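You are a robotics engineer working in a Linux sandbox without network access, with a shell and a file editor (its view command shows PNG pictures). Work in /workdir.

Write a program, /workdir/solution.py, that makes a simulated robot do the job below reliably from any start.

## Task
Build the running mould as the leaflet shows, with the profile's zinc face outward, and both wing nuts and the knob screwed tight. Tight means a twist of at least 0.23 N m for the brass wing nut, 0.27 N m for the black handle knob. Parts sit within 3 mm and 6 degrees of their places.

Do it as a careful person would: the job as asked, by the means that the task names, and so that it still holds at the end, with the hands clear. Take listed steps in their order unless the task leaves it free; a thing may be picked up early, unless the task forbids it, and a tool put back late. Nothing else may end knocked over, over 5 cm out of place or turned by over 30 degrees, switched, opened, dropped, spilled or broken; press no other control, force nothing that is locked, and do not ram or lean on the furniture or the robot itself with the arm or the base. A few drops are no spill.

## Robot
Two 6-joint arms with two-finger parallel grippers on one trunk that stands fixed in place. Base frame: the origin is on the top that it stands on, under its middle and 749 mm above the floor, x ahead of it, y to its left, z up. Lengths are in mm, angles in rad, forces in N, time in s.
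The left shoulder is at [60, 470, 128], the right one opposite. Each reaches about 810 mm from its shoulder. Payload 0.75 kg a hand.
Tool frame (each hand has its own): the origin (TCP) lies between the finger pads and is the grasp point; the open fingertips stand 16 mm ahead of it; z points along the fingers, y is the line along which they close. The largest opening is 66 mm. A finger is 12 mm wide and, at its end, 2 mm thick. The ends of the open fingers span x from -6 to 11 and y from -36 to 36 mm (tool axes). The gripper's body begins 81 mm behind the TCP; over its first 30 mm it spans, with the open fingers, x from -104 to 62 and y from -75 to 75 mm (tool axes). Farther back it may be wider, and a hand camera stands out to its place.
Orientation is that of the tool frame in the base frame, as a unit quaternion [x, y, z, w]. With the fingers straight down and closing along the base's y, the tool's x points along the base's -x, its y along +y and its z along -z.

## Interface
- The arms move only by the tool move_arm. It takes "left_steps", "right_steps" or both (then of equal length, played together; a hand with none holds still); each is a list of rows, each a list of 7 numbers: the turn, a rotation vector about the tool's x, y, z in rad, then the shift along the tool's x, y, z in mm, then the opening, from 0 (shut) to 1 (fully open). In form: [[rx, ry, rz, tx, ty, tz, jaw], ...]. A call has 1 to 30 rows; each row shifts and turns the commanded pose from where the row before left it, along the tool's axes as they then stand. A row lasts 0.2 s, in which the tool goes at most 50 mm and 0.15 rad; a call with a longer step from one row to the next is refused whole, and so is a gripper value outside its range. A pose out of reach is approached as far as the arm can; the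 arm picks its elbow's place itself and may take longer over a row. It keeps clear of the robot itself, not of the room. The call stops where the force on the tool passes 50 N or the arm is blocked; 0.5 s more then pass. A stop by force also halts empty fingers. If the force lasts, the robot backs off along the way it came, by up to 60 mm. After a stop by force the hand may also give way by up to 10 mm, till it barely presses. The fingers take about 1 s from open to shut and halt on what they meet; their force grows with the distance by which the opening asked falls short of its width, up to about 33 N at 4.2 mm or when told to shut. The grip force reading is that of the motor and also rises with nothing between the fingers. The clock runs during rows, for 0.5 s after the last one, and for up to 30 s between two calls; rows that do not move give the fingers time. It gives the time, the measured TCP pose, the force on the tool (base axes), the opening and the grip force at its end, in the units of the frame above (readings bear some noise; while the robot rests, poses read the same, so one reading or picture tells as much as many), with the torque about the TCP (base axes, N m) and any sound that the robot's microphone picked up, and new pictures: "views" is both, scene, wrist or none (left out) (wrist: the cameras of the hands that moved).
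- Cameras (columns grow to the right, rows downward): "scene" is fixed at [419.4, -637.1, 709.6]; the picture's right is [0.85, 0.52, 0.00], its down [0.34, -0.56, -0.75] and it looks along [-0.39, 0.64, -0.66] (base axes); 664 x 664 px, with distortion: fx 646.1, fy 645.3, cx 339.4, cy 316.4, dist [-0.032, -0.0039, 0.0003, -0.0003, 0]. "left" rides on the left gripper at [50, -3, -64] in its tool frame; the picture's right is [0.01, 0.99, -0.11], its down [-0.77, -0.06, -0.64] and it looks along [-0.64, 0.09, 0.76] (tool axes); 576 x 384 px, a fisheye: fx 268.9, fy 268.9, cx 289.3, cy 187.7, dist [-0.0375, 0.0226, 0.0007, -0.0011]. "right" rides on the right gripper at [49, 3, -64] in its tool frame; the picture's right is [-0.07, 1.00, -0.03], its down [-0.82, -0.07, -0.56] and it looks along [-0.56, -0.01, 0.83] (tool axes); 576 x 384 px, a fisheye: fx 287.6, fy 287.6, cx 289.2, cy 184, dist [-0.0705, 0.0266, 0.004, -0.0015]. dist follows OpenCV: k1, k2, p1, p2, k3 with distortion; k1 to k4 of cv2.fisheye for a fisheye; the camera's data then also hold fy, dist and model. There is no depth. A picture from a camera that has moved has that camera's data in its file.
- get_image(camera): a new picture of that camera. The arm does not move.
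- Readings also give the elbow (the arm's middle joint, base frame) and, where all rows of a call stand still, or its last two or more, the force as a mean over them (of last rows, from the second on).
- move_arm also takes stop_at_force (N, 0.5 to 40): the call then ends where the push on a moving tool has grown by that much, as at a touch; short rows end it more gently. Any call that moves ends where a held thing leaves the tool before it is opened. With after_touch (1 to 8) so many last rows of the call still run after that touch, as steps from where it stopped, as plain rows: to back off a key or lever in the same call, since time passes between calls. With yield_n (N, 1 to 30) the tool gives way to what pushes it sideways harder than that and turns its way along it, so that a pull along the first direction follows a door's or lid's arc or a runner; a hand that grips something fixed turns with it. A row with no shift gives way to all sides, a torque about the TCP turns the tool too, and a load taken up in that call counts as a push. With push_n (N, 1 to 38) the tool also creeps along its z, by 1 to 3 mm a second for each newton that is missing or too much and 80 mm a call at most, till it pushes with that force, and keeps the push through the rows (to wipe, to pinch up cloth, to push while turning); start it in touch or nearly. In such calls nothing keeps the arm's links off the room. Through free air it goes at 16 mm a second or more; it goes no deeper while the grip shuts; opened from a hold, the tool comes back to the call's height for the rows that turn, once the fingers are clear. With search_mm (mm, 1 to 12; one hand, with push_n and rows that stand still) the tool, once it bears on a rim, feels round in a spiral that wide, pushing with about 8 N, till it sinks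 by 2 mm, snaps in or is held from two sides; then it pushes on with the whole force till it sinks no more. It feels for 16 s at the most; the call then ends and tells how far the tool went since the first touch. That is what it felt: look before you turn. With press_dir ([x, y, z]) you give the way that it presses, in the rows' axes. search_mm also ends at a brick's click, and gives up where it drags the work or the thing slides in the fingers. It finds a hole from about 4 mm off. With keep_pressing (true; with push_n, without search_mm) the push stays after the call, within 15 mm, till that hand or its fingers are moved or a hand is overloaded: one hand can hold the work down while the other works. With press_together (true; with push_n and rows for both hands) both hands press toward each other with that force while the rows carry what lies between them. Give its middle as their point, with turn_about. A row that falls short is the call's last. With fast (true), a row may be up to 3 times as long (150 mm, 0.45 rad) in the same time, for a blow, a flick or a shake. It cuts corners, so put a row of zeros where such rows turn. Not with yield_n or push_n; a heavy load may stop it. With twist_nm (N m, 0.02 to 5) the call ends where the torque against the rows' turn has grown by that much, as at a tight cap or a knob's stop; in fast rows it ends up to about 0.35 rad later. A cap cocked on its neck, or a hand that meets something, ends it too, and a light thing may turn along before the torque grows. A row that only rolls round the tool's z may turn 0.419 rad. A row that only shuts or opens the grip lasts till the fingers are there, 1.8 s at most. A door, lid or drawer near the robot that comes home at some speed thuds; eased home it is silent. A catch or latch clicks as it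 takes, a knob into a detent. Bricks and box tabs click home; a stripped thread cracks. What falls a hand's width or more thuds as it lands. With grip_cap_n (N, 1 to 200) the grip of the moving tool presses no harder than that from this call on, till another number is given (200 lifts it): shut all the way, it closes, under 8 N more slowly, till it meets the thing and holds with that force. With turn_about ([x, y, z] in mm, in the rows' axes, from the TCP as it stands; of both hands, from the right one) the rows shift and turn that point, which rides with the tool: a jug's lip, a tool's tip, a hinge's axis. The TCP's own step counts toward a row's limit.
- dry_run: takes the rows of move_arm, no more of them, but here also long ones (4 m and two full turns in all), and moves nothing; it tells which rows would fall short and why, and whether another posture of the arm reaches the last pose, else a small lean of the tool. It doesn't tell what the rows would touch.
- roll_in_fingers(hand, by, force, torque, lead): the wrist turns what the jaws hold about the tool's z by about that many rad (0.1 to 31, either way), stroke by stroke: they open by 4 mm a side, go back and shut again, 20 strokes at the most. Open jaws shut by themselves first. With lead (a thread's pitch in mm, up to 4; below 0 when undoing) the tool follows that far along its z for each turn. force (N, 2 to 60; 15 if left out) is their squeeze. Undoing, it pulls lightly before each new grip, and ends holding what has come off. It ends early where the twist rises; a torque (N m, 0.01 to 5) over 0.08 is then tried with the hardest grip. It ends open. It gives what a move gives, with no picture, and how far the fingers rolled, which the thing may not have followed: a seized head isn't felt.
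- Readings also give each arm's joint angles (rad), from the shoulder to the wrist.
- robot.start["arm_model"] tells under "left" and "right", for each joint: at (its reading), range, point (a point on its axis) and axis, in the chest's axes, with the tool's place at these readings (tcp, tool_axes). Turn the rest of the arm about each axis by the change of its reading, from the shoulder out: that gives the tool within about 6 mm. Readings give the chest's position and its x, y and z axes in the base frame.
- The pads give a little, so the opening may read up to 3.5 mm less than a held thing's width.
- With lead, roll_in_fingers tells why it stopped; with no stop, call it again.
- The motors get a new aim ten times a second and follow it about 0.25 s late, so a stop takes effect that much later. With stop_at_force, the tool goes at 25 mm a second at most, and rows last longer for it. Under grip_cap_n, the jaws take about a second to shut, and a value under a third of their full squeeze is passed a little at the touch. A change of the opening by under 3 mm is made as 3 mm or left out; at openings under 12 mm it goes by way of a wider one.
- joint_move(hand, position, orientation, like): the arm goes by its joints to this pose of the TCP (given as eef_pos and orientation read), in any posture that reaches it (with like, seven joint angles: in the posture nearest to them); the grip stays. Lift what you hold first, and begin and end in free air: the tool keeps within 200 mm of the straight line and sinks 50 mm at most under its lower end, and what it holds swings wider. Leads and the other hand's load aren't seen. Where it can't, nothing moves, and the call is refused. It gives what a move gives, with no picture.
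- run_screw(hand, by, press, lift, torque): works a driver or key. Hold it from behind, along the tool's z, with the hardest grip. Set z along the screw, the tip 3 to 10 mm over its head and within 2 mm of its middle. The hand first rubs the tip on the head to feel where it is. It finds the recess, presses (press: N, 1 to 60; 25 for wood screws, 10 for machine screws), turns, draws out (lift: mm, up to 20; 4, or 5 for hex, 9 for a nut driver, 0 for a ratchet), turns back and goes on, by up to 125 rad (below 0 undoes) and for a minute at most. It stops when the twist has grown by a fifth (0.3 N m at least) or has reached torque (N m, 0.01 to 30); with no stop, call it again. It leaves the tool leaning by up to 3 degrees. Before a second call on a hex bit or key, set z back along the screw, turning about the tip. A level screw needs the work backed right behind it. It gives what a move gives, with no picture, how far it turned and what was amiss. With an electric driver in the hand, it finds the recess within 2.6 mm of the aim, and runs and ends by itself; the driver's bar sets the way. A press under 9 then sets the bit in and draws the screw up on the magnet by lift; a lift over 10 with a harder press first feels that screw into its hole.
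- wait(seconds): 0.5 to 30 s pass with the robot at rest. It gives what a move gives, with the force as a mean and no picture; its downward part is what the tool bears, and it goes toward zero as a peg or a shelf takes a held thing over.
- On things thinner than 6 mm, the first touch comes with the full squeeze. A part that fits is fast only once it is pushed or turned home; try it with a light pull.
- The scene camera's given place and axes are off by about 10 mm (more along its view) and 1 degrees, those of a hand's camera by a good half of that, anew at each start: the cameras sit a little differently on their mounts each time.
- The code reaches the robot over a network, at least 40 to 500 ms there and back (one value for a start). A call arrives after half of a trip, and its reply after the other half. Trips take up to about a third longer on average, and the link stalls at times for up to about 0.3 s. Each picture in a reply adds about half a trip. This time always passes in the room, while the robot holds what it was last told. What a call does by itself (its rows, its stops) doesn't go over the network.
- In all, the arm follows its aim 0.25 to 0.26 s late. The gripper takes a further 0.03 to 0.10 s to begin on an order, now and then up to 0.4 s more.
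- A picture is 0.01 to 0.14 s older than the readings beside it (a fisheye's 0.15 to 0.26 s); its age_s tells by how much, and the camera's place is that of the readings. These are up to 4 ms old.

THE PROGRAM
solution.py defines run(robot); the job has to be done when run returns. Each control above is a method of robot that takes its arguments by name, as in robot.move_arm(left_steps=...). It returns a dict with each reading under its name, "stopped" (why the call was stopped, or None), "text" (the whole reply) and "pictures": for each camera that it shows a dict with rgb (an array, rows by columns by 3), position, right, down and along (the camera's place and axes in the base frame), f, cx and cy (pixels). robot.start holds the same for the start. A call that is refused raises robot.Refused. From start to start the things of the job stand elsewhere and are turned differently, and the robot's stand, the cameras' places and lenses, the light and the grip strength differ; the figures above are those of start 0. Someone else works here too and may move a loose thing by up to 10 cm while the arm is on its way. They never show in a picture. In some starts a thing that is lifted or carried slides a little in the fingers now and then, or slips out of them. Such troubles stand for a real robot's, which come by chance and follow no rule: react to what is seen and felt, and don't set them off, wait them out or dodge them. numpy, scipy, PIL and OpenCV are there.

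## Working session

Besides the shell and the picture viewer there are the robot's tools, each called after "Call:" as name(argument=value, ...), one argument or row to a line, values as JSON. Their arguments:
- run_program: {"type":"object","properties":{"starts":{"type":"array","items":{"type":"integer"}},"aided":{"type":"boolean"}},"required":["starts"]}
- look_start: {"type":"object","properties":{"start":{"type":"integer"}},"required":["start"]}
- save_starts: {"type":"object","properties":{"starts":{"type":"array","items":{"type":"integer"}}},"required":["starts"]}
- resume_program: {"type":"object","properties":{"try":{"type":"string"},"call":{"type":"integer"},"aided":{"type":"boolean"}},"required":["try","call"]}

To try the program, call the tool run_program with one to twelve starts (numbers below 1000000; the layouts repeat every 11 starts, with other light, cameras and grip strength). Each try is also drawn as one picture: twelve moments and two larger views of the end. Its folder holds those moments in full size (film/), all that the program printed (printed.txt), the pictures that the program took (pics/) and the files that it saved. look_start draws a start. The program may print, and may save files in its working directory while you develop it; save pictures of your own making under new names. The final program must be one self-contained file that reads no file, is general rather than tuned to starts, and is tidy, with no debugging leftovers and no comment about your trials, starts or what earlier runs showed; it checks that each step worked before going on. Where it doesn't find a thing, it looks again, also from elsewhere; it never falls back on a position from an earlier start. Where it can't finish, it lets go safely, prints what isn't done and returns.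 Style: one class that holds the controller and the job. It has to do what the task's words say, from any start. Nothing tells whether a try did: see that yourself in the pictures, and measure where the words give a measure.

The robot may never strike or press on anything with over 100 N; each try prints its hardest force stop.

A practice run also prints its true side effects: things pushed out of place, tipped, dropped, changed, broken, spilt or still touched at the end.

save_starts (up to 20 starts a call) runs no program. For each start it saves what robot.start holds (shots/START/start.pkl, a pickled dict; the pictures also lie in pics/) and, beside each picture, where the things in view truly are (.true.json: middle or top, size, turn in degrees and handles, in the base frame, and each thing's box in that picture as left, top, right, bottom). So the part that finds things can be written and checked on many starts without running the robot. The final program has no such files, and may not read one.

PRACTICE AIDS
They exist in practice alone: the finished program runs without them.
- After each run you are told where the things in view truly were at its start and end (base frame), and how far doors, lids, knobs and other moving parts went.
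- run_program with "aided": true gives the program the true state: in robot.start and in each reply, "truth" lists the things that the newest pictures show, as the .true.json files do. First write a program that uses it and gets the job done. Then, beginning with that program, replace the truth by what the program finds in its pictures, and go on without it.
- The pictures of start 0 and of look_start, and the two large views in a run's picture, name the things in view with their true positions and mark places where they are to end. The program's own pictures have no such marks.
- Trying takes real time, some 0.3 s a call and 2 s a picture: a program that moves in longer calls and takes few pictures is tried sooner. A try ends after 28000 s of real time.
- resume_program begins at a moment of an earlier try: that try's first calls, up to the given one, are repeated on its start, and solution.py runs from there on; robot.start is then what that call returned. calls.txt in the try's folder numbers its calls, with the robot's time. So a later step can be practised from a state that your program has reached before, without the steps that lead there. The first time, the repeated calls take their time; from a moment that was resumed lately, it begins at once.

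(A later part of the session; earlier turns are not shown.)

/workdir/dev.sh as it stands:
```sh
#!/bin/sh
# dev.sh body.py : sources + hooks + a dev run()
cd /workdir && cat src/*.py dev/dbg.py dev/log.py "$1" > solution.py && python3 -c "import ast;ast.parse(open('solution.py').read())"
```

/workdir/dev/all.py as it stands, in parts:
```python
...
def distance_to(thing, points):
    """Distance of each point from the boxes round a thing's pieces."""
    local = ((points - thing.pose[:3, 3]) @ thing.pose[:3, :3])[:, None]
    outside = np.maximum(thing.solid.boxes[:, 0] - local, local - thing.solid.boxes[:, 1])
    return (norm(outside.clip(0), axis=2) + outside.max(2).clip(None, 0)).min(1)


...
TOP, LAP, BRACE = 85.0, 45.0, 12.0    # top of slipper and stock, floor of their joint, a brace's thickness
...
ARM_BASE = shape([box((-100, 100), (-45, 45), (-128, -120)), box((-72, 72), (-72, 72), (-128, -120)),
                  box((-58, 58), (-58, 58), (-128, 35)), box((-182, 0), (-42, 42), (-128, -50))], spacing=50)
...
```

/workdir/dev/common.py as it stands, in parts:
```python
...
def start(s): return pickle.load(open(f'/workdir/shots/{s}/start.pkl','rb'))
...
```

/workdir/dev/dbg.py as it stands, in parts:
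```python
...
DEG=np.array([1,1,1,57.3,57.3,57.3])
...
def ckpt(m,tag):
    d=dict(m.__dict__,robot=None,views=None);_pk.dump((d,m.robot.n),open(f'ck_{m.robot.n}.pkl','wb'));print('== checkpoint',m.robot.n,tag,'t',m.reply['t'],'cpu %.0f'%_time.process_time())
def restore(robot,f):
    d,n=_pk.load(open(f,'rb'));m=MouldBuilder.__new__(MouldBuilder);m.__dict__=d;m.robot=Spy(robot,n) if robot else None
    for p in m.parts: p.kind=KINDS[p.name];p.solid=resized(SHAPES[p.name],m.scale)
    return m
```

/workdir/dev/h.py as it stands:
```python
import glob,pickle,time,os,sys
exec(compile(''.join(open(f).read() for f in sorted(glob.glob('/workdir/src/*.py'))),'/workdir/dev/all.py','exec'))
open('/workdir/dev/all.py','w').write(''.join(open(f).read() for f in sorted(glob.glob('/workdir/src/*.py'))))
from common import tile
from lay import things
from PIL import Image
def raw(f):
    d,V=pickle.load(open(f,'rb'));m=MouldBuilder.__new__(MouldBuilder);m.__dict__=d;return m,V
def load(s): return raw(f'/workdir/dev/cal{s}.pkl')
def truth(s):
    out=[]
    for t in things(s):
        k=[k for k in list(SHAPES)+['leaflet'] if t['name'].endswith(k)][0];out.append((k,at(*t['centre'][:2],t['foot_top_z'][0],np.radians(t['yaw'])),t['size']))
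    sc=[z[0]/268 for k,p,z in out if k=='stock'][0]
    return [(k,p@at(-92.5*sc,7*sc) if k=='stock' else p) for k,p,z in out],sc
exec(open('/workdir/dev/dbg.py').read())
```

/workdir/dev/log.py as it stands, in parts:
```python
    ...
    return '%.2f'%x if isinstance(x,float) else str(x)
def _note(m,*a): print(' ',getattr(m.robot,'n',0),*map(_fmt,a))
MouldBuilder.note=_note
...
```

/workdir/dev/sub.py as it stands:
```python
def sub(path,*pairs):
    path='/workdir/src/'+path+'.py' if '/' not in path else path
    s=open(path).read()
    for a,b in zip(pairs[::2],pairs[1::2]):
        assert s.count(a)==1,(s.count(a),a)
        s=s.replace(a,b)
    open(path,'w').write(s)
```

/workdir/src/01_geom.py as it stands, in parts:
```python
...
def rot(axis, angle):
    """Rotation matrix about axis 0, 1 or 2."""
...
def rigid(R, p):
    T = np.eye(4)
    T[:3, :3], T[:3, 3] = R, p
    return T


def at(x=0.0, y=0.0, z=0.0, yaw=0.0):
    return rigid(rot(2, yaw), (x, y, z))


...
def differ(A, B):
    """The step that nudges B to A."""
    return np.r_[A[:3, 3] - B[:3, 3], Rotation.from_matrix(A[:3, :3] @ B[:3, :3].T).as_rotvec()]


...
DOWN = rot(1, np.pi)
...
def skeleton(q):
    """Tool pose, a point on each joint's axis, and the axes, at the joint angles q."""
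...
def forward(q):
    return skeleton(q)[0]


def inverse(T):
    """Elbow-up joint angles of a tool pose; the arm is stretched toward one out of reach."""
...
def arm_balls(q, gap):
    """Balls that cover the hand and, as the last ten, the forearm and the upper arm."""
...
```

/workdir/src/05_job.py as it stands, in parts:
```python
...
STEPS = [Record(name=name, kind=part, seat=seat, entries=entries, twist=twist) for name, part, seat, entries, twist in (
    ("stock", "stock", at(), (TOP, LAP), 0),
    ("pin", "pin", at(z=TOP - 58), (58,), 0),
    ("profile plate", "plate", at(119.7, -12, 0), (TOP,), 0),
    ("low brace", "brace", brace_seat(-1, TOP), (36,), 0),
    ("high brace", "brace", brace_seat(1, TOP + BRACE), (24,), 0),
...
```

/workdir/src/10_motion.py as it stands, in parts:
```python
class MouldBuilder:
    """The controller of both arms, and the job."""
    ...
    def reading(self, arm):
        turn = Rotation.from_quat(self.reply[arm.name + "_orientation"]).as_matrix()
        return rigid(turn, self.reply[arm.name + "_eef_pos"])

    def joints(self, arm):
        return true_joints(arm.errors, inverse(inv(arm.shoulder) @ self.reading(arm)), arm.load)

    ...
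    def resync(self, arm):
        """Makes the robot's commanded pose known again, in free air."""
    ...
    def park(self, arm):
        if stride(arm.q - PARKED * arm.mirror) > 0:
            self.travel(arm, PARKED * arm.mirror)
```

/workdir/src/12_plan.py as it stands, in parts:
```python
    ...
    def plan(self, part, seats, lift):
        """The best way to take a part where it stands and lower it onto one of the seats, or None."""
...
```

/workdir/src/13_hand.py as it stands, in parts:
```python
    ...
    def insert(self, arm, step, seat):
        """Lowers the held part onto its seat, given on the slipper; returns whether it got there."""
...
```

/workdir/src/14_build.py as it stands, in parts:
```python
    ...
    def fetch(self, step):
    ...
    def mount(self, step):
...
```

```bash
cd /workdir && head -105 runs/008_start4/printed.txt | cut -c1-150
```

```text
  48 bench -2.47
  48 find brace True [162.6 271.2 -2.7 12.3]
  48 find brace True [153.8 342.2 -2.5 11.0]
  48 find slipper True [172.9 153.3 -2.1 -106.6]
  48 find stock True [166.4 -298.0 -2.1 107.4]
  48 find block True [233.6 -169.5 -2.9 112.0]
  48 find pin True [266.8 -253.1 1.1 0.0]
  48 find plate True [227.4 -156.6 1.3 -67.9]
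  48 find knob True [42.5 -285.8 -1.5 0.0]
  48 find nut True [1.4 -208.0 -2.3 100.0]
  48 find nut True [14.3 -105.8 -2.4 65.8]
  48 scale 0.94
== checkpoint 48 set_up t 119.4 cpu 39
  48 site [185.0 15.0 -2.5 -120.0]
  50 follow slipper 1 1.00 [-0.3 0.4 -0.2 0.0 0.0 -0.0]
  51 settle [1.8 -1.7] [-0.6 -0.0 -3.2 -4.8] [-1.0 -7.0 6.5 -3.2 1.7 -4.5] [5.3 15.0 0.0 6.7 0.0 6.7]
  52 settle [1.4 -1.2] [0.5 -2.4 -4.8 -0.8] [-0.3 -1.7 3.8 -3.9 1.9 0.4] [4.5 9.4 3.3 5.1 0.9 4.4]
  53 settle [-0.4 -1.0] [1.9 -5.7 -0.3 -2.7] [1.1 3.6 2.2 2.1 -0.4 -2.4] [4.3 8.0 5.2 3.1 1.8 4.6]
  54 follow slipper 1 0.92 [-0.1 0.2 0.2 0.1 -0.0 -0.0]
  55 settle [1.5 -1.1] [1.7 -5.4 -2.0 2.1] [-2.9 1.2 4.6 0.2 -0.1 -0.9] [4.3 8.0 5.2 3.1 1.8 4.6]
  56 settle [-0.6 -1.0] [0.3 1.0 1.1 2.1] [2.2 -2.7 4.3 0.6 -3.1 4.1] [1.9 9.0 7.5 3.2 1.8 4.2]
  57 settle [0.4 0.2] [0.6 -3.8 -4.2 2.0] [0.1 4.3 -3.3 -2.7 4.1 3.2] [3.7 6.9 9.7 3.6 0.2 6.2]
  59 lower [194.3 147.7 6.0] [-0.6 -0.6 3.7] False
  60 lower [194.5 147.9 -0.5] [0.7 -2.2 4.2] False
  61 grip 37.50 37.74 32.20
  62 take slipper True left tilt 0.00 0.00
  63 follow slipper 1 1.05 [-0.1 0.5 0.5 0.4 -1.2 -0.2]
  65 follow slipper 1 1.07 [-0.0 -0.2 -0.4 0.2 0.0 0.0]
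  66 settle [0.7 0.7] [-1.1 -0.5 -3.5 -6.0] [-0.3 1.7 -6.5 -3.4 6.3 -5.4] [3.7 6.9 9.7 3.6 0.2 6.2]
  67 lower [204.0 4.9 5.4] [-0.6 -2.0 -0.3] False
  68 lower [204.1 4.8 4.5] [2.8 -6.7 2.6] True
  72 follow slipper 1 0.92 [-0.8 -0.8 0.1 0.0 -0.0 0.1]
== checkpoint 72 slipper t 202.5 cpu 42
  75 follow stock 1 0.89 [-0.3 -0.1 -0.0 0.3 0.0 -0.1]
  76 settle [-2.8 4.0] [-2.3 0.6 4.0 2.3] [-11.5 -13.7 4.9 -4.4 8.2 -7.3] [5.3 15.0 0.0 6.7 0.0 6.7]
  77 settle [-2.3 1.7] [-1.3 1.7 5.5 -5.0] [-5.7 -4.9 0.1 -6.4 4.7 -8.1] [-3.8 4.0 2.5 4.5 4.1 3.0]
  78 settle [0.2 1.4] [0.9 6.8 -0.8 -0.7] [0.2 1.6 1.7 -1.6 3.4 0.1] [-8.4 0.1 2.5 1.3 6.4 -1.0]
  79 follow stock 1 1.02 [-0.2 -0.5 0.0 -0.1 0.1 0.1]
  80 settle [0.3 2.4] [0.8 7.0 -2.3 -1.5] [-1.9 -1.2 4.2 0.0 4.4 -3.3] [-8.4 0.1 2.5 1.3 6.4 -1.0]
  81 settle [0.6 0.3] [1.3 2.5 -1.8 -0.4] [1.1 2.6 2.4 1.0 -2.0 0.3] [-9.9 -0.9 4.6 1.3 8.7 -2.7]
  83 lower [142.4 -220.0 4.3] [0.4 1.7 3.8] False
  84 lower [142.5 -219.4 1.0] [0.3 1.3 3.5] False
  85 lower [142.4 -219.8 -0.2] [0.0 1.5 3.7] False
  86 grip 16.40 16.98 32.30
  87 take stock True right tilt 0.00 0.00
  88 follow stock 1 1.81 [0.1 0.1 0.0 -0.4 0.5 0.0]
  91 settle [3.4 0.5 3.5 -0.1] [4.6 13.5 1.0 -0.5] [10.0 10.2 1.0 -3.8 1.9 10.0] [-9.9 -0.9 4.6 1.3 8.7 -2.7]
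  92 settle [-0.8 0.4 -0.7 0.4] [0.5 -0.5 1.8 -0.5] [-1.0 -1.3 3.8 -1.7 -3.3 -1.3] [-1.9 7.3 5.1 -0.6 9.6 2.4]
  95 watcher True [-140.7 63.6 75.7]
  97 follow stock 2 1.01 [-0.1 0.6 0.1 0.4 -0.4 -0.1]
  97 follow slipper 2 0.95 [0.1 -0.6 0.0 0.0 0.0 -0.0]
  97 off [-0.4 -0.5 93.3 -0.2 -0.8 93.3] [0.6 -8.1 1.4]
  98 settle [-2.2 0.5 -2.1 0.5] [0.4 0.4 3.6 2.7] [-2.6 -0.0 1.5 -3.6 -1.8 0.6] [-1.9 7.3 5.1 -0.6 9.6 2.4]
  99 settle [0.2 -0.5 0.3 -0.6] [0.5 1.4 1.8 -2.7] [1.5 2.6 -1.9 -2.1 0.3 -0.9] [-4.0 7.3 5.8 -2.4 8.8 2.7]
  100 settle [0.4 -0.1 0.4 -0.1] [-0.6 -0.3 0.8 -2.7] [0.8 -1.0 -0.5 -0.7 1.0 -1.8] [-2.8 9.4 4.8 -3.4 8.9 2.2]
  102 follow stock 2 0.98 [-0.0 -0.2 -0.0 0.2 0.0 -0.3]
  102 follow slipper 2 0.82 [0.2 -0.1 -0.1 0.0 -0.0 0.0]
  102 off [0.1 0.4 87.5 0.0 0.3 87.5] [-3.3 -2.1 2.6]
  104 lower [143.1 -51.8 4.2] [0.5 1.5 3.4] False
  105 lower [143.1 -51.6 3.7] [0.4 2.6 2.6] True
  107 follow stock 2 1.06 [-0.4 -0.2 0.2 0.3 -0.3 0.3]
  107 follow slipper 2 0.88 [-1.9 -1.2 0.1 0.0 0.0 -0.2]
  107 down -0.33 [-0.4 0.0 -0.1 -0.3 -0.2 -0.1] [-1.1 -4.8 0.7]
== checkpoint 107 inserted stock t 300.6 cpu 44
== checkpoint 110 stock t 307.6 cpu 44
  115 follow pin 1 1.03 [-0.6 0.5 -0.2 -0.1 -0.0 -0.0]
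  116 settle [1.9 -2.3] [0.1 -5.7 -2.5 -0.8] [5.7 -0.5 1.0 6.5 -2.9 1.9] [-2.8 9.4 4.8 -3.4 8.9 2.2]
  117 settle [-0.1 -1.6] [-1.4 -12.8 4.4 3.4] [-0.6 -6.9 2.4 6.3 -7.9 -0.0] [1.8 9.0 5.3 -0.2 7.4 3.2]
  118 follow pin 1 1.04 [0.1 0.3 -0.1 0.1 -0.0 -0.0]
  119 settle [1.2 -0.1] [0.2 -5.7 2.5 -0.9] [1.6 -5.9 7.4 2.3 -7.4 -0.4] [1.8 9.0 5.3 -0.2 7.4 3.2]
  120 settle [-0.3 -0.1] [0.7 1.5 -1.5 2.0] [-0.5 3.3 -1.1 0.1 -0.1 1.5] [3.1 4.2 9.0 1.0 3.8 3.0]
  122 lower [266.2 -249.0 6.5] [2.4 2.4 4.7] False
  123 lower [266.3 -248.8 0.7] [0.9 0.4 4.3] False
  124 lower [266.3 -248.6 -0.5] [1.6 0.7 3.3] False
  125 grip 15.50 16.70 32.40
  126 take pin True right tilt 0.00 0.04
  127 follow pin 1 1.08 [-0.4 -0.0 0.3 0.6 0.5 0.0]
  129 settle [0.8 0.2] [2.7 3.4 -1.4 -1.1] [1.2 2.6 4.6 0.5 -3.5 0.2] [3.1 4.2 9.0 1.0 3.8 3.0]
  130 watcher True [104.1 98.6 89.0]
  132 follow pin 2 0.85 [0.4 0.4 -0.6 0.2 -0.2 0.0]
  132 follow slipper 2 0.95 [-0.0 0.4 -0.1 -0.1 -0.0 0.2]
  132 off [-0.5 -0.0 69.9] [-0.8 -5.9 -4.5]
  134 lower [186.9 16.6 4.8] [1.1 1.5 2.8] False
  135 lower [186.9 16.7 4.5] [-1.1 -5.5 -1.6] True
  137 follow pin 2 1.23 [-0.5 0.3 -0.1 -0.1 5.1 0.0]
  137 follow slipper 2 0.99 [0.3 0.3 -0.4 -0.1 0.0 -0.2]
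  137 down 0.47 [-0.0 -5.8 1.0] [45.7 71.0 1.9]
== checkpoint 137 inserted pin t 383.6 cpu 46
== checkpoint 140 pin t 390.7 cpu 46
  143 follow plate 1 0.68 [0.9 0.6 -0.2 0.4 0.1 0.1]
  144 settle [0.3 -1.2] [1.8 0.4 -3.6 4.0] [0.1 6.1 -1.9 3.3 -2.5 3.1] [3.1 4.2 9.0 1.0 3.8 3.0]
  145 follow plate 1 0.83 [0.4 -2.6 -0.2 0.1 -0.1 -1.1]
  146 settle [0.5 -0.9] [1.1 0.2 -1.5 0.5] [1.3 3.5 -0.9 1.3 -1.9 1.3] [3.1 4.2 9.0 1.0 3.8 3.0]
  147 settle [-1.3 -0.7] [-0.1 -1.3 -0.3 2.2] [-2.8 2.6 -3.9 0.8 0.2 -0.9] [4.1 7.1 8.6 1.6 2.8 3.6]
  148 settle [1.3 0.2] [0.1 1.3 0.2 -2.3] [3.3 -1.5 2.3 -0.7 0.3 1.3] [1.8 9.1 6.7 2.0 2.9 3.2]
  149 settle [-1.2 0.3] [0.7 -2.4 -2.0 2.1] [-4.8 0.3 2.1 2.9 -3.8 -3.6] [4.5 7.9 7.8 1.7 3.0 3.8]
  150 settle [0.0 -0.7] [-0.4 -1.4 -0.3 -2.2] [0.3 0.7 -2.4 0.9 0.5 -2.2] [0.6 8.2 8.9 3.1 1.1 2.0]
  152 lower [208.7 -112.6 6.9] [1.0 0.7 4.0] False
  153 lower [208.8 -112.3 0.7] [1.2 1.8 2.7] False
  154 grip 4.00 4.72 32.10
  155 take plate True right tilt 0.00 0.01
  156 follow plate 1 0.81 [-0.6 0.1 1.4 0.2 0.2 0.1]
  158 settle [1.2 0.5 1.4 0.4] [0.5 4.7 0.3 1.7] [3.4 2.5 -2.1 -1.3 4.1 5.1] [0.6 8.2 8.9 3.1 1.1 2.0]
  159 watcher True [148.1 39.5 128.2]
  161 follow plate 2 1.01 [0.0 -0.5 -1.3 -0.7 -0.2 -0.4]
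```

View /workdir/runs/008_start4/film.png

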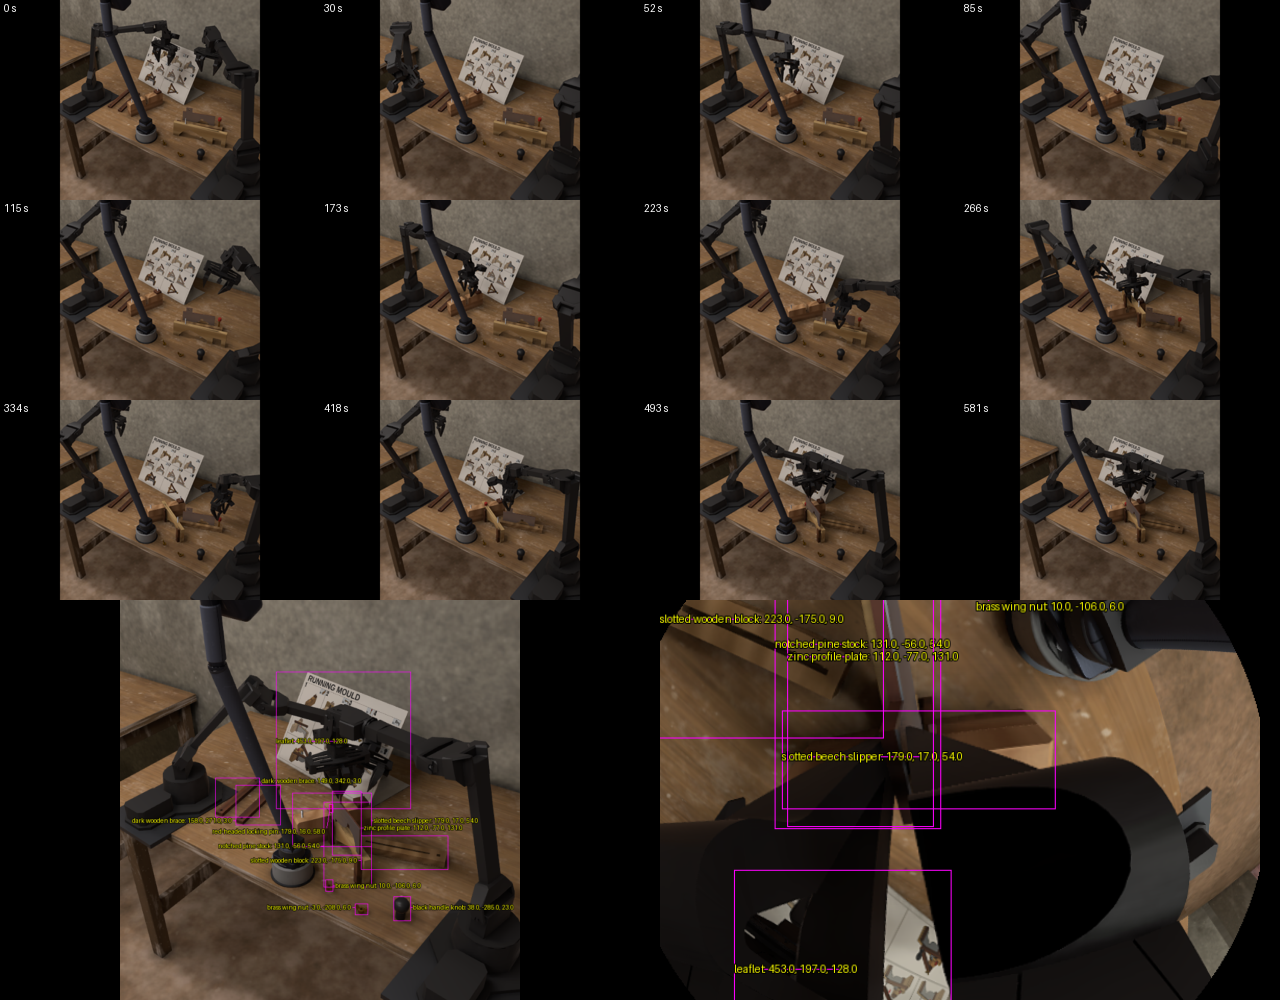

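```bash
cd /workdir && python3 - <<'EOF'
import sys; sys.path.insert(0,'/workdir/dev')
from sub import sub
sub('05_job','at(119.7, -12, 0), (TOP,)','at(119.7, -12, 5), (80,)')
sub('/workdir/dev/log.py',"def _note(m,*a): print(' ',getattr(m.robot,'n',0),*map(_fmt,a))","def _note(m,*a): print(' ',getattr(m.robot,'n',0),*map(_fmt,a),file=open('log.txt','a'))")
sub('/workdir/dev/dbg.py',"print('== checkpoint',m.robot.n,tag,","m.note('== checkpoint',tag,")
EOF
cat > dev/r2.py <<'EOF'
def run(robot):
    m=restore(robot,'/workdir/runs/008_start4/ck_140.pkl')
    try:
        for st in STEPS[2:5]: m.mount(st)
        st=STEPS[5];plan=m.fetch(st);print(m.insert(plan.arm,st,inv(m.mould[0].pose)@plan.seat),plan.arm.q)
    except Exception:
        import traceback;print(traceback.format_exc())
EOF
./dev.sh dev/r2.py; sed -n 138,142p runs/008_start4/calls.txt
```

```text
138 387.3 s move_arm
139 389.7 s move_arm
140 390.7 s joint_move
141 396.4 s move_arm
142 401.9 s move_arm
```

Call:
resume_program(
  try="008_start4",
  call=140,
  aided=true,
)

```text
start 4: the program ran to its end; ended at 1208 s after 316 calls; force stops 0; side effects: horse brace2 is still touched; picture: runs/009_start4/film.png
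truly, at the start (base frame, mm): slotted beech slipper middle [168.0, 153.0, 54.0], turned -107.0 degrees; notched pine stock middle [142.0, -213.0, 54.0], turned 107.0 degrees; zinc profile plate middle [224.0, -156.0, 51.0], turned -68.0 degrees; red-headed locking pin middle [263.0, -252.0, 36.0], turned 147.0 degrees; dark wooden brace middle [158.0, 271.0, 3.0], turned 12.0 degrees; dark wooden brace middle [149.0, 342.0, 3.0], turned 11.0 degrees; brass wing nut middle [10.0, -106.0, 6.0], turned -115.0 degrees; brass wing nut middle [-3.0, -208.0, 6.0], turned -81.0 degrees; black handle knob middle [38.0, -285.0, 23.0], turned -61.0 degrees; leaflet middle [453.0, 197.0, 128.0], turned -98.0 degrees; slotted wooden block middle [229.0, -169.0, 9.0], turned 112.0 degrees
truly, at the end (base frame, mm): slotted beech slipper middle [144.0, -10.0, 54.0], turned -127.0 degrees; notched pine stock middle [85.0, -75.0, 54.0], turned -128.0 degrees; zinc profile plate middle [65.0, -92.0, 51.0], turned -128.0 degrees; red-headed locking pin middle [144.0, -10.0, 58.0], turned 16.0 degrees; dark wooden brace middle [62.0, -47.0, 83.0], turned 81.0 degrees; dark wooden brace middle [130.0, -110.0, 106.0], turned 31.0 degrees; brass wing nut middle [10.0, -106.0, 6.0], turned -115.0 degrees; brass wing nut middle [-3.0, -208.0, 6.0], turned -81.0 degrees; black handle knob middle [38.0, -285.0, 23.0], turned -61.0 degrees; slotted wooden block middle [214.0, -183.0, 9.0], turned 117.0 degrees; leaflet middle [453.0, 197.0, 128.0], turned -98.0 degrees
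Traceback (most recent call last):
  File "solution.py", line 1510, in run
    for st in STEPS[2:5]: m.mount(st)
                          ~~~~~~~^^^^
  File "solution.py", line 1471, in g
    r=f(self,*a,**k);after(self,r,*a,**k);return r
  File "solution.py", line 1435, in mount
    raise RuntimeError(f"the {step.name} doesn't go in")
RuntimeError: the high brace doesn't go in
```

```bash
cd /workdir && grep -v settle runs/009_start4/log.txt | sed -n '16,200p' | cut -c1-130 | head -110
```

```text
  172 follow slipper 2 1.05 [0.3 -0.1 -0.1 0.1 -0.2 0.0]
  172 off [0.0 -0.2 83.4 0.0 -0.3 83.4] [1.5 3.0 -0.6]
  174 lower [142.8 -28.4 3.6] [0.5 1.3 3.8] False
  175 lower [142.7 -28.7 2.0] [0.6 1.8 6.4] False
  176 lower [142.7 -28.6 1.9] [0.5 4.2 12.3] False
  178 follow plate 2 0.88 [-0.5 -0.5 -1.5 -0.4 -0.1 -0.1]
  178 follow slipper 2 1.03 [-0.5 -0.6 -0.5 -0.1 -0.2 -0.2]
  178 down -2.10 [-1.1 -0.9 -0.1 -1.1 -0.6 -0.8] [6.9 3.5 1.6]
  178 == checkpoint inserted profile plate t 486.60 cpu 5
  181 == checkpoint profile plate t 494.20 cpu 5
  185 follow brace 1 1.43 [-1.2 -0.4 -0.6 -0.0 0.0 -0.1]
  189 follow brace 1 1.46 [-0.8 0.2 -0.9 0.0 0.0 0.0]
  197 lower [176.4 274.0 4.9] [1.2 -1.8 3.4] False
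  198 lower [176.3 273.9 0.1] [0.0 -0.3 7.3] False
  199 grip 23.20 24.53 31.80
  200 take brace True left tilt 0.00 0.16
  201 follow brace 1 1.81 [1.5 0.5 -0.8 -0.0 0.1 -0.1]
  205 watcher True [127.5 -112.2 87.7]
  207 follow brace 2 1.30 [0.2 -0.1 -0.2 -0.3 0.0 0.2]
  207 follow slipper 2 0.93 [0.1 0.5 1.0 -0.0 0.0 -0.1]
  207 off [2.0 -1.0 47.1 2.0 -0.7 47.5] [1.8 -9.6 1.8]
  215 follow brace 2 1.30 [0.3 -0.1 0.2 -0.0 -0.1 0.1]
  215 follow slipper 2 0.91 [0.2 -0.0 0.9 -0.0 0.0 -0.0]
  215 off [1.0 -0.3 41.9 1.0 -0.2 42.3] [2.3 1.4 0.6]
  221 follow brace 2 1.34 [-0.1 0.4 -0.1 -0.0 0.0 0.0]
  221 follow slipper 2 0.92 [-0.1 0.3 0.9 -0.1 0.0 -0.0]
  221 off [-0.5 0.3 43.2 -0.5 0.1 42.8] [-2.0 -0.4 -1.1]
  222 lower [110.6 -13.2 4.7] [-0.6 -3.1 3.6] False
  223 lower [110.5 -13.4 3.5] [0.4 -5.7 9.9] False
  224 lower [110.6 -14.1 3.5] [-1.8 -4.5 14.6] False
  226 follow brace 2 1.01 [0.3 -0.3 0.3 -0.1 0.1 -0.1]
  226 follow slipper 2 0.96 [0.1 -0.5 1.2 -0.1 0.0 0.2]
  226 down -0.54 [-0.7 -0.9 -0.5 -0.7 -1.5 -1.5] [-6.0 -7.7 -3.1]
  226 == checkpoint inserted low brace t 612.50 cpu 8
  229 == checkpoint low brace t 620.20 cpu 8
  232 follow brace 1 1.21 [1.0 0.4 -0.4 -0.0 -0.0 -0.3]
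  243 follow brace 1 1.20 [-0.9 -0.8 0.1 -0.0 -0.0 0.4]
  255 lower [178.2 344.5 28.9] [0.2 -0.3 3.8] False
  256 lower [178.2 344.5 28.9] [0.4 -1.2 5.1] False
  257 lower [178.7 343.8 27.9] [0.4 -1.8 4.3] False
  259 take brace False left tilt 0.00 0.48
  270 find brace True [153.9 342.1 -2.7 10.9]
  273 follow brace 1 1.14 [0.3 0.9 -0.0 0.0 -0.0 -0.4]
  284 follow brace 1 1.21 [0.2 -0.2 -0.3 -0.0 -0.0 0.3]
  297 lower [203.0 348.8 8.0] [1.2 -2.8 3.9] False
  298 lower [204.2 350.1 0.6] [1.5 -1.6 4.5] False
  299 grip 23.20 24.53 32.50
  300 take brace True left tilt 0.00 0.48
  301 follow brace 1 1.71 [-0.2 0.4 -0.2 0.2 0.1 1.4]
  314 watcher True [-83.1 -189.2 95.2]
  316 follow brace 2 0.76 [-1.0 0.1 1.1 -0.1 -8.7 -1.1]
  316 follow slipper 2 1.00 [0.3 -0.1 0.1 -0.0 -0.0 -0.1]
  316 off [54.6 -0.2 37.9 50.5 4.6 75.5] [122.2 -177.2 28.8]
  328 follow brace 2 1.43 [0.3 0.5 0.4 0.1 -2.2 0.2]
  328 follow slipper 2 0.99 [-0.4 -0.0 0.2 -0.0 -0.0 0.0]
  328 off [49.6 2.7 50.7 48.7 4.6 67.8] [61.1 -76.0 11.5]
  340 follow brace 2 1.39 [1.6 -0.7 -0.1 0.3 -4.7 -0.3]
  340 follow slipper 2 0.98 [-0.1 0.3 0.2 -0.1 -0.0 -0.0]
  340 off [50.1 0.0 46.2 48.3 4.1 71.0] [84.3 -113.5 24.4]
  352 follow brace 2 1.41 [-0.0 -0.4 0.2 0.1 -0.1 0.1]
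  352 follow slipper 2 0.99 [0.3 -0.1 0.4 -0.2 -0.1 -0.0]
  352 off [50.1 1.4 61.1 49.8 5.8 71.0] [36.3 -43.8 25.2]
  364 follow brace 2 1.45 [0.0 0.4 0.4 0.0 -0.1 -0.1]
  364 follow slipper 2 0.97 [-0.3 -0.3 0.5 -0.2 -0.0 0.0]
  364 off [46.3 2.2 58.8 46.0 6.3 68.4] [35.2 -42.3 23.2]
  375 lower [264.1 -12.9 58.6] [-1.5 0.9 -1.1] True
  377 follow brace 2 1.41 [0.1 -0.2 -0.3 0.0 -0.1 0.0]
  377 follow slipper 2 1.01 [-0.0 0.2 0.4 -0.1 -0.0 0.0]
  377 down 54.61 [48.0 2.5 47.4 47.7 6.3 57.0] [40.2 -39.4 21.9]
  381 follow brace 2 -0.04 [2.4 0.5 -2.1 0.3 7.0 1.4]
  381 follow slipper 2 0.04 [0.0 3.0 -0.8 -0.1 0.0 0.5]
  381 off [50.0 1.9 32.2 49.5 7.6 44.4] [63.6 -41.6 34.1]
  392 follow brace 2 0.02 [0.4 0.7 -1.6 0.7 4.1 0.0]
  392 follow slipper 2 0.05 [2.9 -3.0 -0.2 -0.0 -0.0 0.2]
  392 off [-0.3 0.1 34.4 -0.3 -0.4 35.1] [-3.5 -6.7 -2.6]
  393 lower [180.8 -80.3 38.8] [-3.0 8.4 -1.8] True
  395 follow brace 2 0.02 [1.0 0.3 -1.4 0.2 3.5 0.6]
  395 follow slipper 2 0.07 [3.1 -3.2 -0.1 -0.0 -0.0 0.3]
  395 down 34.84 [-0.2 0.3 33.9 -0.2 -0.5 34.8] [-7.4 -10.7 -4.3]
  399 follow brace 2 0.02 [0.8 0.5 -1.7 0.5 3.9 0.2]
  399 follow slipper 2 0.06 [3.1 -3.4 -0.2 0.0 -0.0 0.2]
  399 off [-0.4 1.1 33.3 -0.4 -0.6 34.7] [-4.5 -11.9 -9.8]
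  411 follow brace 2 0.04 [-0.0 0.6 -4.1 0.4 3.4 0.1]
  411 follow slipper 2 0.05 [2.9 -2.4 -0.9 0.0 0.0 -0.1]
  411 off [-0.9 -0.5 34.1 -0.9 -0.0 31.4] [-10.6 11.0 2.4]
  416 follow brace 2 0.07 [0.4 0.2 -1.1 0.0 5.2 0.2]
  416 follow slipper 2 0.06 [2.9 -2.5 -0.7 0.1 0.0 0.3]
  416 off [-0.4 0.1 32.9 -0.4 0.0 33.8] [-1.3 -6.3 -0.2]
  417 lower [181.2 -81.2 37.1] [-2.2 5.7 -1.5] True
  419 follow brace 2 0.04 [0.8 0.5 -3.0 0.3 3.8 0.5]
  419 follow slipper 2 0.04 [3.4 -2.1 -0.4 0.0 0.1 -0.4]
  419 down 33.11 [-1.2 -1.5 34.2 -1.2 -1.1 32.1] [-24.3 -0.8 2.7]
  423 follow brace 2 0.02 [0.1 0.4 -0.9 -0.1 4.9 0.3]
  423 follow slipper 2 0.04 [3.2 -2.2 -1.0 0.0 0.0 0.1]
  423 off [-0.9 -1.6 34.1 -0.9 -1.0 32.0] [-27.7 -3.0 3.3]
  428 follow brace 2 0.08 [-0.6 0.5 -4.1 0.4 2.2 0.3]
  428 follow slipper 2 0.04 [3.2 -2.1 -0.7 -0.0 0.1 0.1]
  428 off [-0.3 -0.6 32.7 -0.3 -0.2 33.0] [-5.6 -5.3 2.1]
  440 follow brace 2 0.05 [0.5 0.2 -0.8 0.1 4.6 0.0]
  440 follow slipper 2 0.05 [3.1 -2.2 -0.7 -0.1 0.0 0.1]
  440 off [1.4 0.0 32.5 1.4 0.6 34.3] [2.8 -10.7 2.9]
  444 follow brace 2 0.06 [-0.7 0.3 -1.0 0.1 3.7 0.6]
  444 follow slipper 2 0.05 [3.4 -1.9 -0.6 -0.0 0.0 -0.0]
  444 off [0.3 -0.4 33.8 0.3 0.8 34.4] [-2.7 -5.5 6.9]
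  451 follow brace 2 0.08 [-0.6 0.5 -2.7 0.3 2.6 0.5]
  451 follow slipper 2 0.05 [3.3 -1.3 -0.4 0.0 -0.0 -0.2]
  451 off [0.0 -0.6 34.9 0.0 0.5 33.7] [-2.6 6.0 5.9]
  452 lower [180.7 -80.6 38.4] [-2.4 7.4 -0.9] True
  454 follow brace 2 0.08 [0.7 0.8 -1.5 0.9 3.6 0.1]
  454 follow slipper 2 0.03 [3.8 -0.2 -0.3 0.1 0.0 -0.4]
```

```bash
cd /workdir && grep -E "^  (19[0-6]|23[3-9]|24[0-2]|30[3-9]|31[0-3]) settle" runs/009_start4/log.txt | cut -c1-160; python3 - <<'EOF'
import os;os.chdir('/workdir/dev')
exec(open('h.py').read())
for f in ['v_189_brace','v_232_brace','v_243_brace','v_301_brace','v_316_brace']:
    m,V=raw(f'../runs/009_start4/{f}.pkl');a=m.arms[0];print(f,a.q,m.joints(a),differ(m.reading(a),a.aim)*DEG,m.reply['left_joint angles'])
print(a.errors[0])
EOF
```

```text
  190 settle [-0.9 -1.1] [0.2 -6.4 -2.8 1.0] [5.0 3.8 -3.2 1.0 6.3 5.2] [-6.5 6.0 8.4 9.7 19.0 -2.4]
  191 settle [0.9 -0.9] [-0.9 -2.3 -2.5 0.9] [-0.6 -4.3 0.5 -1.3 7.0 1.2] [-2.5 9.0 6.9 10.2 22.1 0.2]
  192 settle [-0.7 -0.6] [0.1 -6.5 -0.9 3.0] [1.7 3.7 -3.6 3.4 5.9 2.3] [-3.0 5.6 7.1 9.6 25.6 0.8]
  193 settle [1.2 -0.2] [-1.0 -2.5 1.4 2.9] [-6.3 -4.5 0.2 3.5 5.7 -5.8] [-1.7 8.6 5.3 11.3 28.6 1.9]
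  194 settle [-0.7 -0.6] [0.2 -4.4 -2.7 1.0] [4.1 3.4 -2.8 -0.1 4.5 5.1] [-6.8 5.0 5.4 13.1 31.5 -1.0]
  195 settle [-0.1 0.2] [-0.3 1.3 3.8 -6.9] [-2.4 -2.2 0.9 3.5 -1.8 -11.7] [-3.5 7.7 4.0 13.0 33.7 1.6]
  233 settle [-0.6 -3.1] [26.8 -0.5 -1.2 -1.2] [15.7 75.9 58.2 -0.6 -132.9 14.8] [-4.9 22.4 11.1 -2.0 15.2 8.9]
  234 settle [0.7 -6.4] [31.3 -48.2 -31.5 19.0] [11.3 123.5 43.3 11.3 -110.1 24.0] [7.7 40.0 40.0 -2.3 -40.0 16.3]
  235 settle [2.3 -4.3] [30.6 -41.9 -29.0 12.8] [-1.6 118.0 44.6 9.5 -112.2 6.0] [16.7 40.0 40.0 3.4 -40.0 28.3]
  236 settle [1.6 -4.4] [31.8 -45.7 -31.4 10.9] [0.3 126.6 43.4 10.4 -115.2 5.5] [15.3 40.0 40.0 8.1 -40.0 31.3]
  237 settle [3.0 -4.3] [32.0 -41.3 -37.0 -1.1] [2.7 124.0 45.9 2.0 -114.5 0.5] [15.6 40.0 40.0 13.3 -40.0 34.1]
  238 settle [3.1 -3.3] [31.9 -41.3 -35.0 2.9] [-3.5 125.2 44.8 4.1 -115.9 -2.8] [17.8 40.0 40.0 14.3 -40.0 34.3]
  239 settle [3.2 -3.8] [31.7 -41.0 -42.9 4.8] [6.1 127.7 42.4 -3.9 -110.8 13.0] [15.0 40.0 40.0 16.4 -40.0 32.9]
  240 settle [2.9 -3.1] [32.0 -39.2 -38.8 4.9] [2.1 127.5 43.7 -1.5 -116.1 7.7] [19.9 40.0 40.0 14.4 -40.0 39.4]
  241 settle [2.8 -3.7] [31.5 -43.1 -39.1 2.9] [1.5 127.6 41.6 1.6 -111.0 3.4] [21.6 40.0 40.0 13.7 -40.0 40.0]
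  242 settle [2.6 -3.0] [32.2 -43.0 -39.2 3.0] [-0.6 132.2 41.5 1.7 -115.5 1.3] [22.8 40.0 40.0 14.5 -40.0 40.0]
  304 settle [59.7 38.1 62.4 32.9] [33.1 41.6 -39.8 -32.9] [-108.0 15.8 78.5 -58.9 -103.4 -162.1] [4.0 40.0 40.0 -40.0 -40.0 40.0]
  305 settle [38.8 28.9 38.4 28.9] [24.3 51.9 -42.4 2.2] [-61.8 32.5 17.7 -61.0 -78.7 -76.6] [-40.0 40.0 40.0 -40.0 -40.0 -40.0]
  306 settle [40.6 28.4 39.7 29.1] [26.9 46.6 -46.1 6.4] [-63.8 35.0 21.8 -62.7 -79.2 -74.9] [-40.0 40.0 40.0 -40.0 -40.0 -40.0]
  307 settle [39.3 27.5 38.6 28.1] [28.0 42.6 -47.1 5.7] [-61.2 36.3 23.5 -62.2 -78.3 -73.0] [-40.0 40.0 40.0 -40.0 -40.0 -40.0]
  308 settle [39.6 28.1 38.8 28.9] [30.2 42.7 -47.2 6.4] [-61.9 37.7 28.4 -62.5 -84.6 -74.0] [-40.0 40.0 40.0 -40.0 -40.0 -40.0]
  309 settle [40.3 28.3 39.5 28.9] [30.1 42.2 -45.2 5.9] [-64.2 36.5 30.3 -60.6 -85.1 -76.5] [-40.0 40.0 40.0 -40.0 -40.0 -40.0]
  310 settle [40.5 27.7 39.7 28.3] [32.2 35.9 -44.9 5.7] [-65.1 38.2 34.9 -58.2 -85.4 -77.4] [-40.0 40.0 40.0 -40.0 -40.0 -40.0]
  311 settle [40.6 28.0 39.7 28.7] [33.1 37.6 -50.8 6.2] [-62.9 39.8 34.5 -64.4 -86.5 -75.9] [-40.0 40.0 40.0 -40.0 -40.0 -40.0]
  312 settle [40.0 28.3 39.4 28.6] [30.0 40.4 -45.7 3.8] [-63.7 38.5 26.4 -60.4 -81.2 -77.6] [-40.0 40.0 40.0 -40.0 -40.0 -40.0]
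  313 settle [40.6 27.2 39.4 28.6] [32.4 35.2 -43.1 10.2] [-65.6 38.4 35.2 -56.1 -86.4 -73.1] [-40.0 40.0 40.0 -40.0 -40.0 -40.0]
v_189_brace [-1.04 -0.17  2.5   0.01  0.85  1.89] [-1.03 -0.19  2.49 -0.01  0.83  1.9 ] [ 1.48 -4.37  0.47 -1.72 -0.33  0.78] [1.03, -0.187, 0.0, 2.496, 0.021, 0.84, -1.902]
v_232_brace [-0.81 -0.47  2.62  0.    0.99 -1.01] [-0.82 -0.46  2.61  0.    0.99 -1.01] [-1.54 -0.3  -1.06  0.56  0.51 -0.6 ] [0.817, -0.463, 0.0, 2.616, 0.019, 1.005, 0.993]
v_243_brace [-0.79 -0.35  2.71  0.02  0.82 -0.96] [-0.81 -0.52  2.63 -0.    0.97 -1.  ] [  3.47 -12.67  44.49  -4.03  -2.84   1.61] [0.803, -0.522, 0.0, 2.635, 0.021, 0.988, 0.986]
v_301_brace [-0.81 -0.26  2.75 -0.04  0.68 -0.96] [-0.79 -0.42  2.62  0.09  0.92 -1.11] [29.36 -0.62 54.09  1.75 -5.67  4.49] [0.784, -0.422, 0.0, 2.623, -0.065, 0.939, 1.091]
v_316_brace [-1.33  0.77  0.78  0.04  1.66 -1.9 ] [-1.23  0.69  0.7   0.14  1.79 -1.78] [65.78 38.12 51.68  2.08 -4.53  0.71] [1.222, 0.693, 0.0, 0.709, -0.122, 1.801, 1.77]
[-0.01  0.   -0.    0.02 -0.02 -0.01]
```

```bash
cd /workdir && python3 - <<'EOF'
import os;os.chdir('/workdir/dev')
exec(open('h.py').read())
m,V=raw(f'../runs/009_start4/v_243_brace.pkl');print(m.reply['text'][:1500]);print([k for k in m.reply])
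a=m.arms[0]
for q in (a.q,m.joints(a)):
    T,P,_=skeleton(q);print(T[:3,3],norm(T[:2,3]),P[3]);b=arm_balls(q,66);print((cdist(b[:-10,:3],b[-4:,:3])-b[-4:,3]-b[:-10,3:]).min(), (distance_to(Record(solid=ARM_BASE,pose=at()),b[:-10,:3])-b[:-10,3]).min())
for f in ['v_189_brace','v_232_brace']:
    m,V=raw(f'../runs/009_start4/{f}.pkl');q=m.joints(m.arms[0]);T,P,_=skeleton(q);print(T[:3,3],norm(T[:2,3]),P[3]);b=arm_balls(q,66);print((cdist(b[:-10,:3],b[-4:,:3])-b[-4:,3]-b[:-10,3:]).min(), (distance_to(Record(solid=ARM_BASE,pose=at()),b[:-10,:3])-b[:-10,3]).min())
from common import start
print({k:[(j['range']) for j in v['joints']] if 'joints' in v else v for k,v in start(4)['arm_model'].items()})
EOF
head -c 600 runs/009_start4/printed.txt; ls runs/009_start4/film
```

```text
t: 659.0
left_eef_pos: [173.6, 347.8, 63.3]
left_orientation: [-0.097, 0.995, -0.021, 0.006]
left_ft_force: [-1.2, -1.9, 4.0]
left_ft_torque: [0.11, 0.01, 0.06]
left_finger_gap: 66.0
left_grip_force: 0.1
left_joint angles: [0.803, -0.522, 0.0, 2.635, 0.021, 0.988, 0.986]
left_elbow: [-8.0, 540.3, 417.9]
right_eef_pos: [302.4, -464.1, 334.0]
right_orientation: [-0.022, 0.998, 0.015, 0.055]
right_ft_force: [-0.5, 1.5, -5.4]
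right_ft_torque: [0.08, -0.1, 0.05]
right_finger_gap: 18.9
right_grip_force: 0.0
right_joint angles: [-0.003, -0.394, 0.0, 1.609, 0.035, 1.82, -0.038]
right_elbow: [-0.0, -469.9, 427.9]
left joints allow a turn about the tool's z of: [2.094, 0.0]
chest position: [0.0, -0.1, 128.0]
chest axes: [[1.0, 0.0, 0.0], [0.0, 1.0, 0.0], [0.0, 0.0, 1.0]]
['stopped', 'text', 't', 'left_eef_pos', 'left_orientation', 'left_ft_force', 'left_ft_torque', 'left_finger_gap', 'left_grip_force', 'left_joint angles', 'left_elbow', 'right_eef_pos', 'right_orientation', 'right_ft_force', 'right_ft_torque', 'right_finger_gap', 'right_grip_force', 'right_joint angles', 'right_elbow', "left joints allow a turn about the tool's z of", 'chest position', 'chest axes', 'truth']
[ 112.27 -109.13 -110.65] 156.56832528175985 [ 115.92 -115.95   88.95]
88.01810643805368 14.621856369291734
[ 118.66 -124.28  -63.17] 171.8301376513029 [ 110.34 -115.38  136.21]
96.61924487792038 18.06526915676897
[ 116.01 -196.34  -94.8 ] 228.04720328515364 [ 115.46 -193.92  104.93]
129.48569030367733 69.14643943338088
[ 116.97 -125.54  -68.27] 171.593577553652 [ 116.24 -125.15  131.48]
97.69343050589214 20.472847610253346
{'left': {'at': [0.89256, 0.21712, 0.0, 1.25105, 0.0, 1.69803, 0.8861], 'range': [[-3.05433, 3.05433], [-1.81514, 1.22173], [0.0, 0.0], [0.03491, 3.10669], [-3.05433, 3.05433], [-1.8326, 2.19911], [-3.05433, 3.05433]], 'point': [[60.0, 470.0, -48.0], [60.0, 470.0, 0.0], [60.0, 470.0, 0.0], [137.0, 374.4, 280.2], [261.9, 219.5, 300.7], [324.3, 142.0, 310.9], [322.6, 144.0, 206.2]], 'axis': [[0.0, 0.0, -1.0], [0.7787, 0.6274, 0.0], [0.0, 0.0, 0.0], [0.7787, 0.6274, 0.0], [-0.6241, 0.7746, -0.1025], [0.7787, 0.6274, 0.0], [0.0155, -0.0192, 0.9997]], 'slides': [False, False, False, False, False, False, False], 'tcp':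 [321.3, 145.9, 111.2], 'tool_axes': [[-0.9999, 0.0055, 0.0148], [0.0058, 0.9998, 0.0191], [-0.0147, 0.0192, -0.9997]]}, 'right': {'at': [0.90268, 0.29426, 0.0, 1.04353, 0.00087, 1.82876, 0.89343], 'range': [[-3.05433, 3.05433], [-1.81514, 1.22173], [0.0, 0.0], [0.03491, 3.10669], [-3.05433, 3.05433], [-1.8326, 2.19911], [-3.05433, 3.05433]], 'point': [[60.0, -470.0, -48.0], [60.0, -470.0, 0.0], [60.0, -470.0, 0.0], [149.2, -357.0, 269.9], [269.8, -204.2, 316.0], [330.0, -127.8, 339.1], [328.4, -129.8, 234.4]], 'axis': [[0.0, 0.0, 1.0], [-0.785, 0.6195, 0.0], [0.0, 0.0, 0.0], [-0.785, 0.6195, 0.0], [0.6028, 0.7638, 0.2309], [-0.7851, 0.6194, 0.0009], [-0.0161, -0.019, -0.9997]], 'slides': [False, False, False, False, False, False, False], 'tcp': [326.9, -131.6, 139.4], 'tool_axes': [[-0.9998, -0.0084, 0.0155], [-0.0087, 0.9998, -0.0189], [-0.0153, -0.019, -0.9997]]}}
Traceback (most recent call last):
  File "solution.py", line 1510, in run
    for st in STEPS[2:5]: m.mount(st)
                          ~~~~~~~^^^^
  File "solution.py", line 1471, in g
    r=f(self,*a,**k);after(self,r,*a,**k);return r
  File "solution.py", line 1435, in mount
    raise RuntimeError(f"the {step.name} doesn't go in")
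RuntimeError: the high brace doesn't go in

00_0s.png
01_44s.png
02_77s.png
03_154s.png
04_223s.png
05_281s.png
06_396s.png
07_491s.png
08_678s.png
09_934s.png
10_1039s.png
11_1208s.png
```

```bash
cd /workdir && cat > dev/r3.py <<'EOF'
def run(robot):
    m=MouldBuilder(robot)
    for a in m.arms: m.resync(a);m.park(a)
    a=m.arms[0];R=[];rng=np.random.default_rng(1)
    def dry(Ts):
        aims=[a.aim]+Ts;steps=[differ(inv(x)@y,np.eye(4)) for x,y in zip(aims,aims[1:])]
        return robot.dry_run(left_steps=[[*s[3:].tolist(),*s[:3].tolist(),.6] for s in steps])
    for k in range(260):
        if k<110: r=rng.uniform(120,230);t=rng.uniform(-2.2,-.5);p=np.array([60+r*np.cos(t),470+r*np.sin(t)])
        else: r=rng.uniform(60,170);t=rng.uniform(-.2,3.3);p=r*np.array([np.cos(t),np.sin(t)])
        T=rigid(rot(2,rng.uniform(0,6.28))@DOWN,(*p,0));zs=np.arange(200,10,-15)
        qs=[inverse(inv(a.shoulder)@at(z=z)@T) for z in zs]
        if abs(qs[0][5])>2.9 or qs[0][2]<.45: continue
        w=a.q.copy();w[0]=qs[0][0];w[5]=qs[0][5]
        pre=[a.shoulder@forward(q) for q in list(np.linspace(a.q,w,7)[1:])+list(np.linspace(w,qs[0],5)[1:-1])]
        r=dry(pre+[at(z=z)@T for z in zs]);R.append((qs,len(pre),{k:v for k,v in r.items() if k!='pictures'}))
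    _pk.dump(R,open('dry.pkl','wb'))
EOF
./dev.sh dev/r3.py
```

```text
(no output)
```

Call:
run_program(
  starts=[4],
  aided=true,
)

```text
start 4: the program ran to its end; ended at 94 s after 252 calls; force stops 0; side effects: none; picture: runs/010_start4/film.png
truly, at the start (base frame, mm): slotted beech slipper middle [168.0, 153.0, 54.0], turned -107.0 degrees; notched pine stock middle [142.0, -213.0, 54.0], turned 107.0 degrees; zinc profile plate middle [224.0, -156.0, 51.0], turned -68.0 degrees; red-headed locking pin middle [263.0, -252.0, 36.0], turned 147.0 degrees; dark wooden brace middle [158.0, 271.0, 3.0], turned 12.0 degrees; dark wooden brace middle [149.0, 342.0, 3.0], turned 11.0 degrees; brass wing nut middle [10.0, -106.0, 6.0], turned -115.0 degrees; brass wing nut middle [-3.0, -208.0, 6.0], turned -81.0 degrees; black handle knob middle [38.0, -285.0, 23.0], turned -61.0 degrees; leaflet middle [453.0, 197.0, 128.0], turned -98.0 degrees; slotted wooden block middle [229.0, -169.0, 9.0], turned 112.0 degrees
truly, at the end (base frame, mm): slotted beech slipper middle [168.0, 153.0, 54.0], turned -107.0 degrees; notched pine stock middle [142.0, -213.0, 54.0], turned 107.0 degrees; zinc profile plate middle [224.0, -156.0, 51.0], turned -68.0 degrees; red-headed locking pin middle [263.0, -252.0, 36.0], turned 147.0 degrees; dark wooden brace middle [158.0, 271.0, 3.0], turned 12.0 degrees; dark wooden brace middle [149.0, 342.0, 3.0], turned 11.0 degrees; brass wing nut middle [10.0, -106.0, 6.0], turned -115.0 degrees; brass wing nut middle [-3.0, -208.0, 6.0], turned -81.0 degrees; black handle knob middle [38.0, -285.0, 23.0], turned -61.0 degrees; leaflet middle [453.0, 197.0, 128.0], turned -98.0 degrees
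```

```bash
cd /workdir && python3 - <<'EOF'
import pickle,re,collections
R=pickle.load(open('runs/010_start4/dry.pkl','rb'))
print(len(R),R[0][2].keys())
C=collections.Counter(re.sub(r'-?[\d.]+','#',r[2]['text']) for r in R)
for t,n in C.most_common(7): print(n,[r[2]['text'][:600] for r in R if re.sub(r'-?[\d.]+','#',r[2]['text'])==t][0],'\n')
EOF
```

```text
248 dict_keys(['stopped', 'text', 'left hand would fall short', 'truth'])
117 every row is in reach 

18 left hand would fall short: row 17, 18, 19, 20, 21, 22 (row 17: the arm would meet the robot's body; short by 6.0 mm and 0.0 rad; no clear posture reaches the last pose from here) 

10 left hand would fall short: row 21, 22 (row 21: the arm would meet the robot's body; short by 5.0 mm and 0.0 rad; no clear posture reaches the last pose from here; it does with the tool turned by [-0.035, 0.262, 0.0] rad about the base axes) 

10 left hand would fall short: row 19, 20, 21, 22 (row 19: the arm would meet the robot's body; short by 9.0 mm and 0.0 rad; no clear posture reaches the last pose from here; it does with the tool turned by [0.419, 0.314, 0.0] rad about the base axes) 

10 left hand would fall short: row 9, 10, 11, 12, 13, 14, 15, 16, 17, 18, 19, 20, 21, 22 (row 9: the arm would meet the robot's body; short by 9.0 mm and 0.0 rad; another posture of the arm reaches the last pose) 

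8 left hand would fall short: row 22 (row 22: the arm would meet the robot's body; short by 16.0 mm and 0.0 rad; no clear posture reaches the last pose from here; it does with the tool turned by [-0.052, 0.262, 0.0] rad about the base axes) 

8 left hand would fall short: row 10, 11, 12, 13, 14, 15, 16, 17, 18, 19, 20, 21, 22 (row 10: the arm would meet the robot's body; short by 75.0 mm and 0.035 rad; another posture of the arm reaches the last pose) 
```

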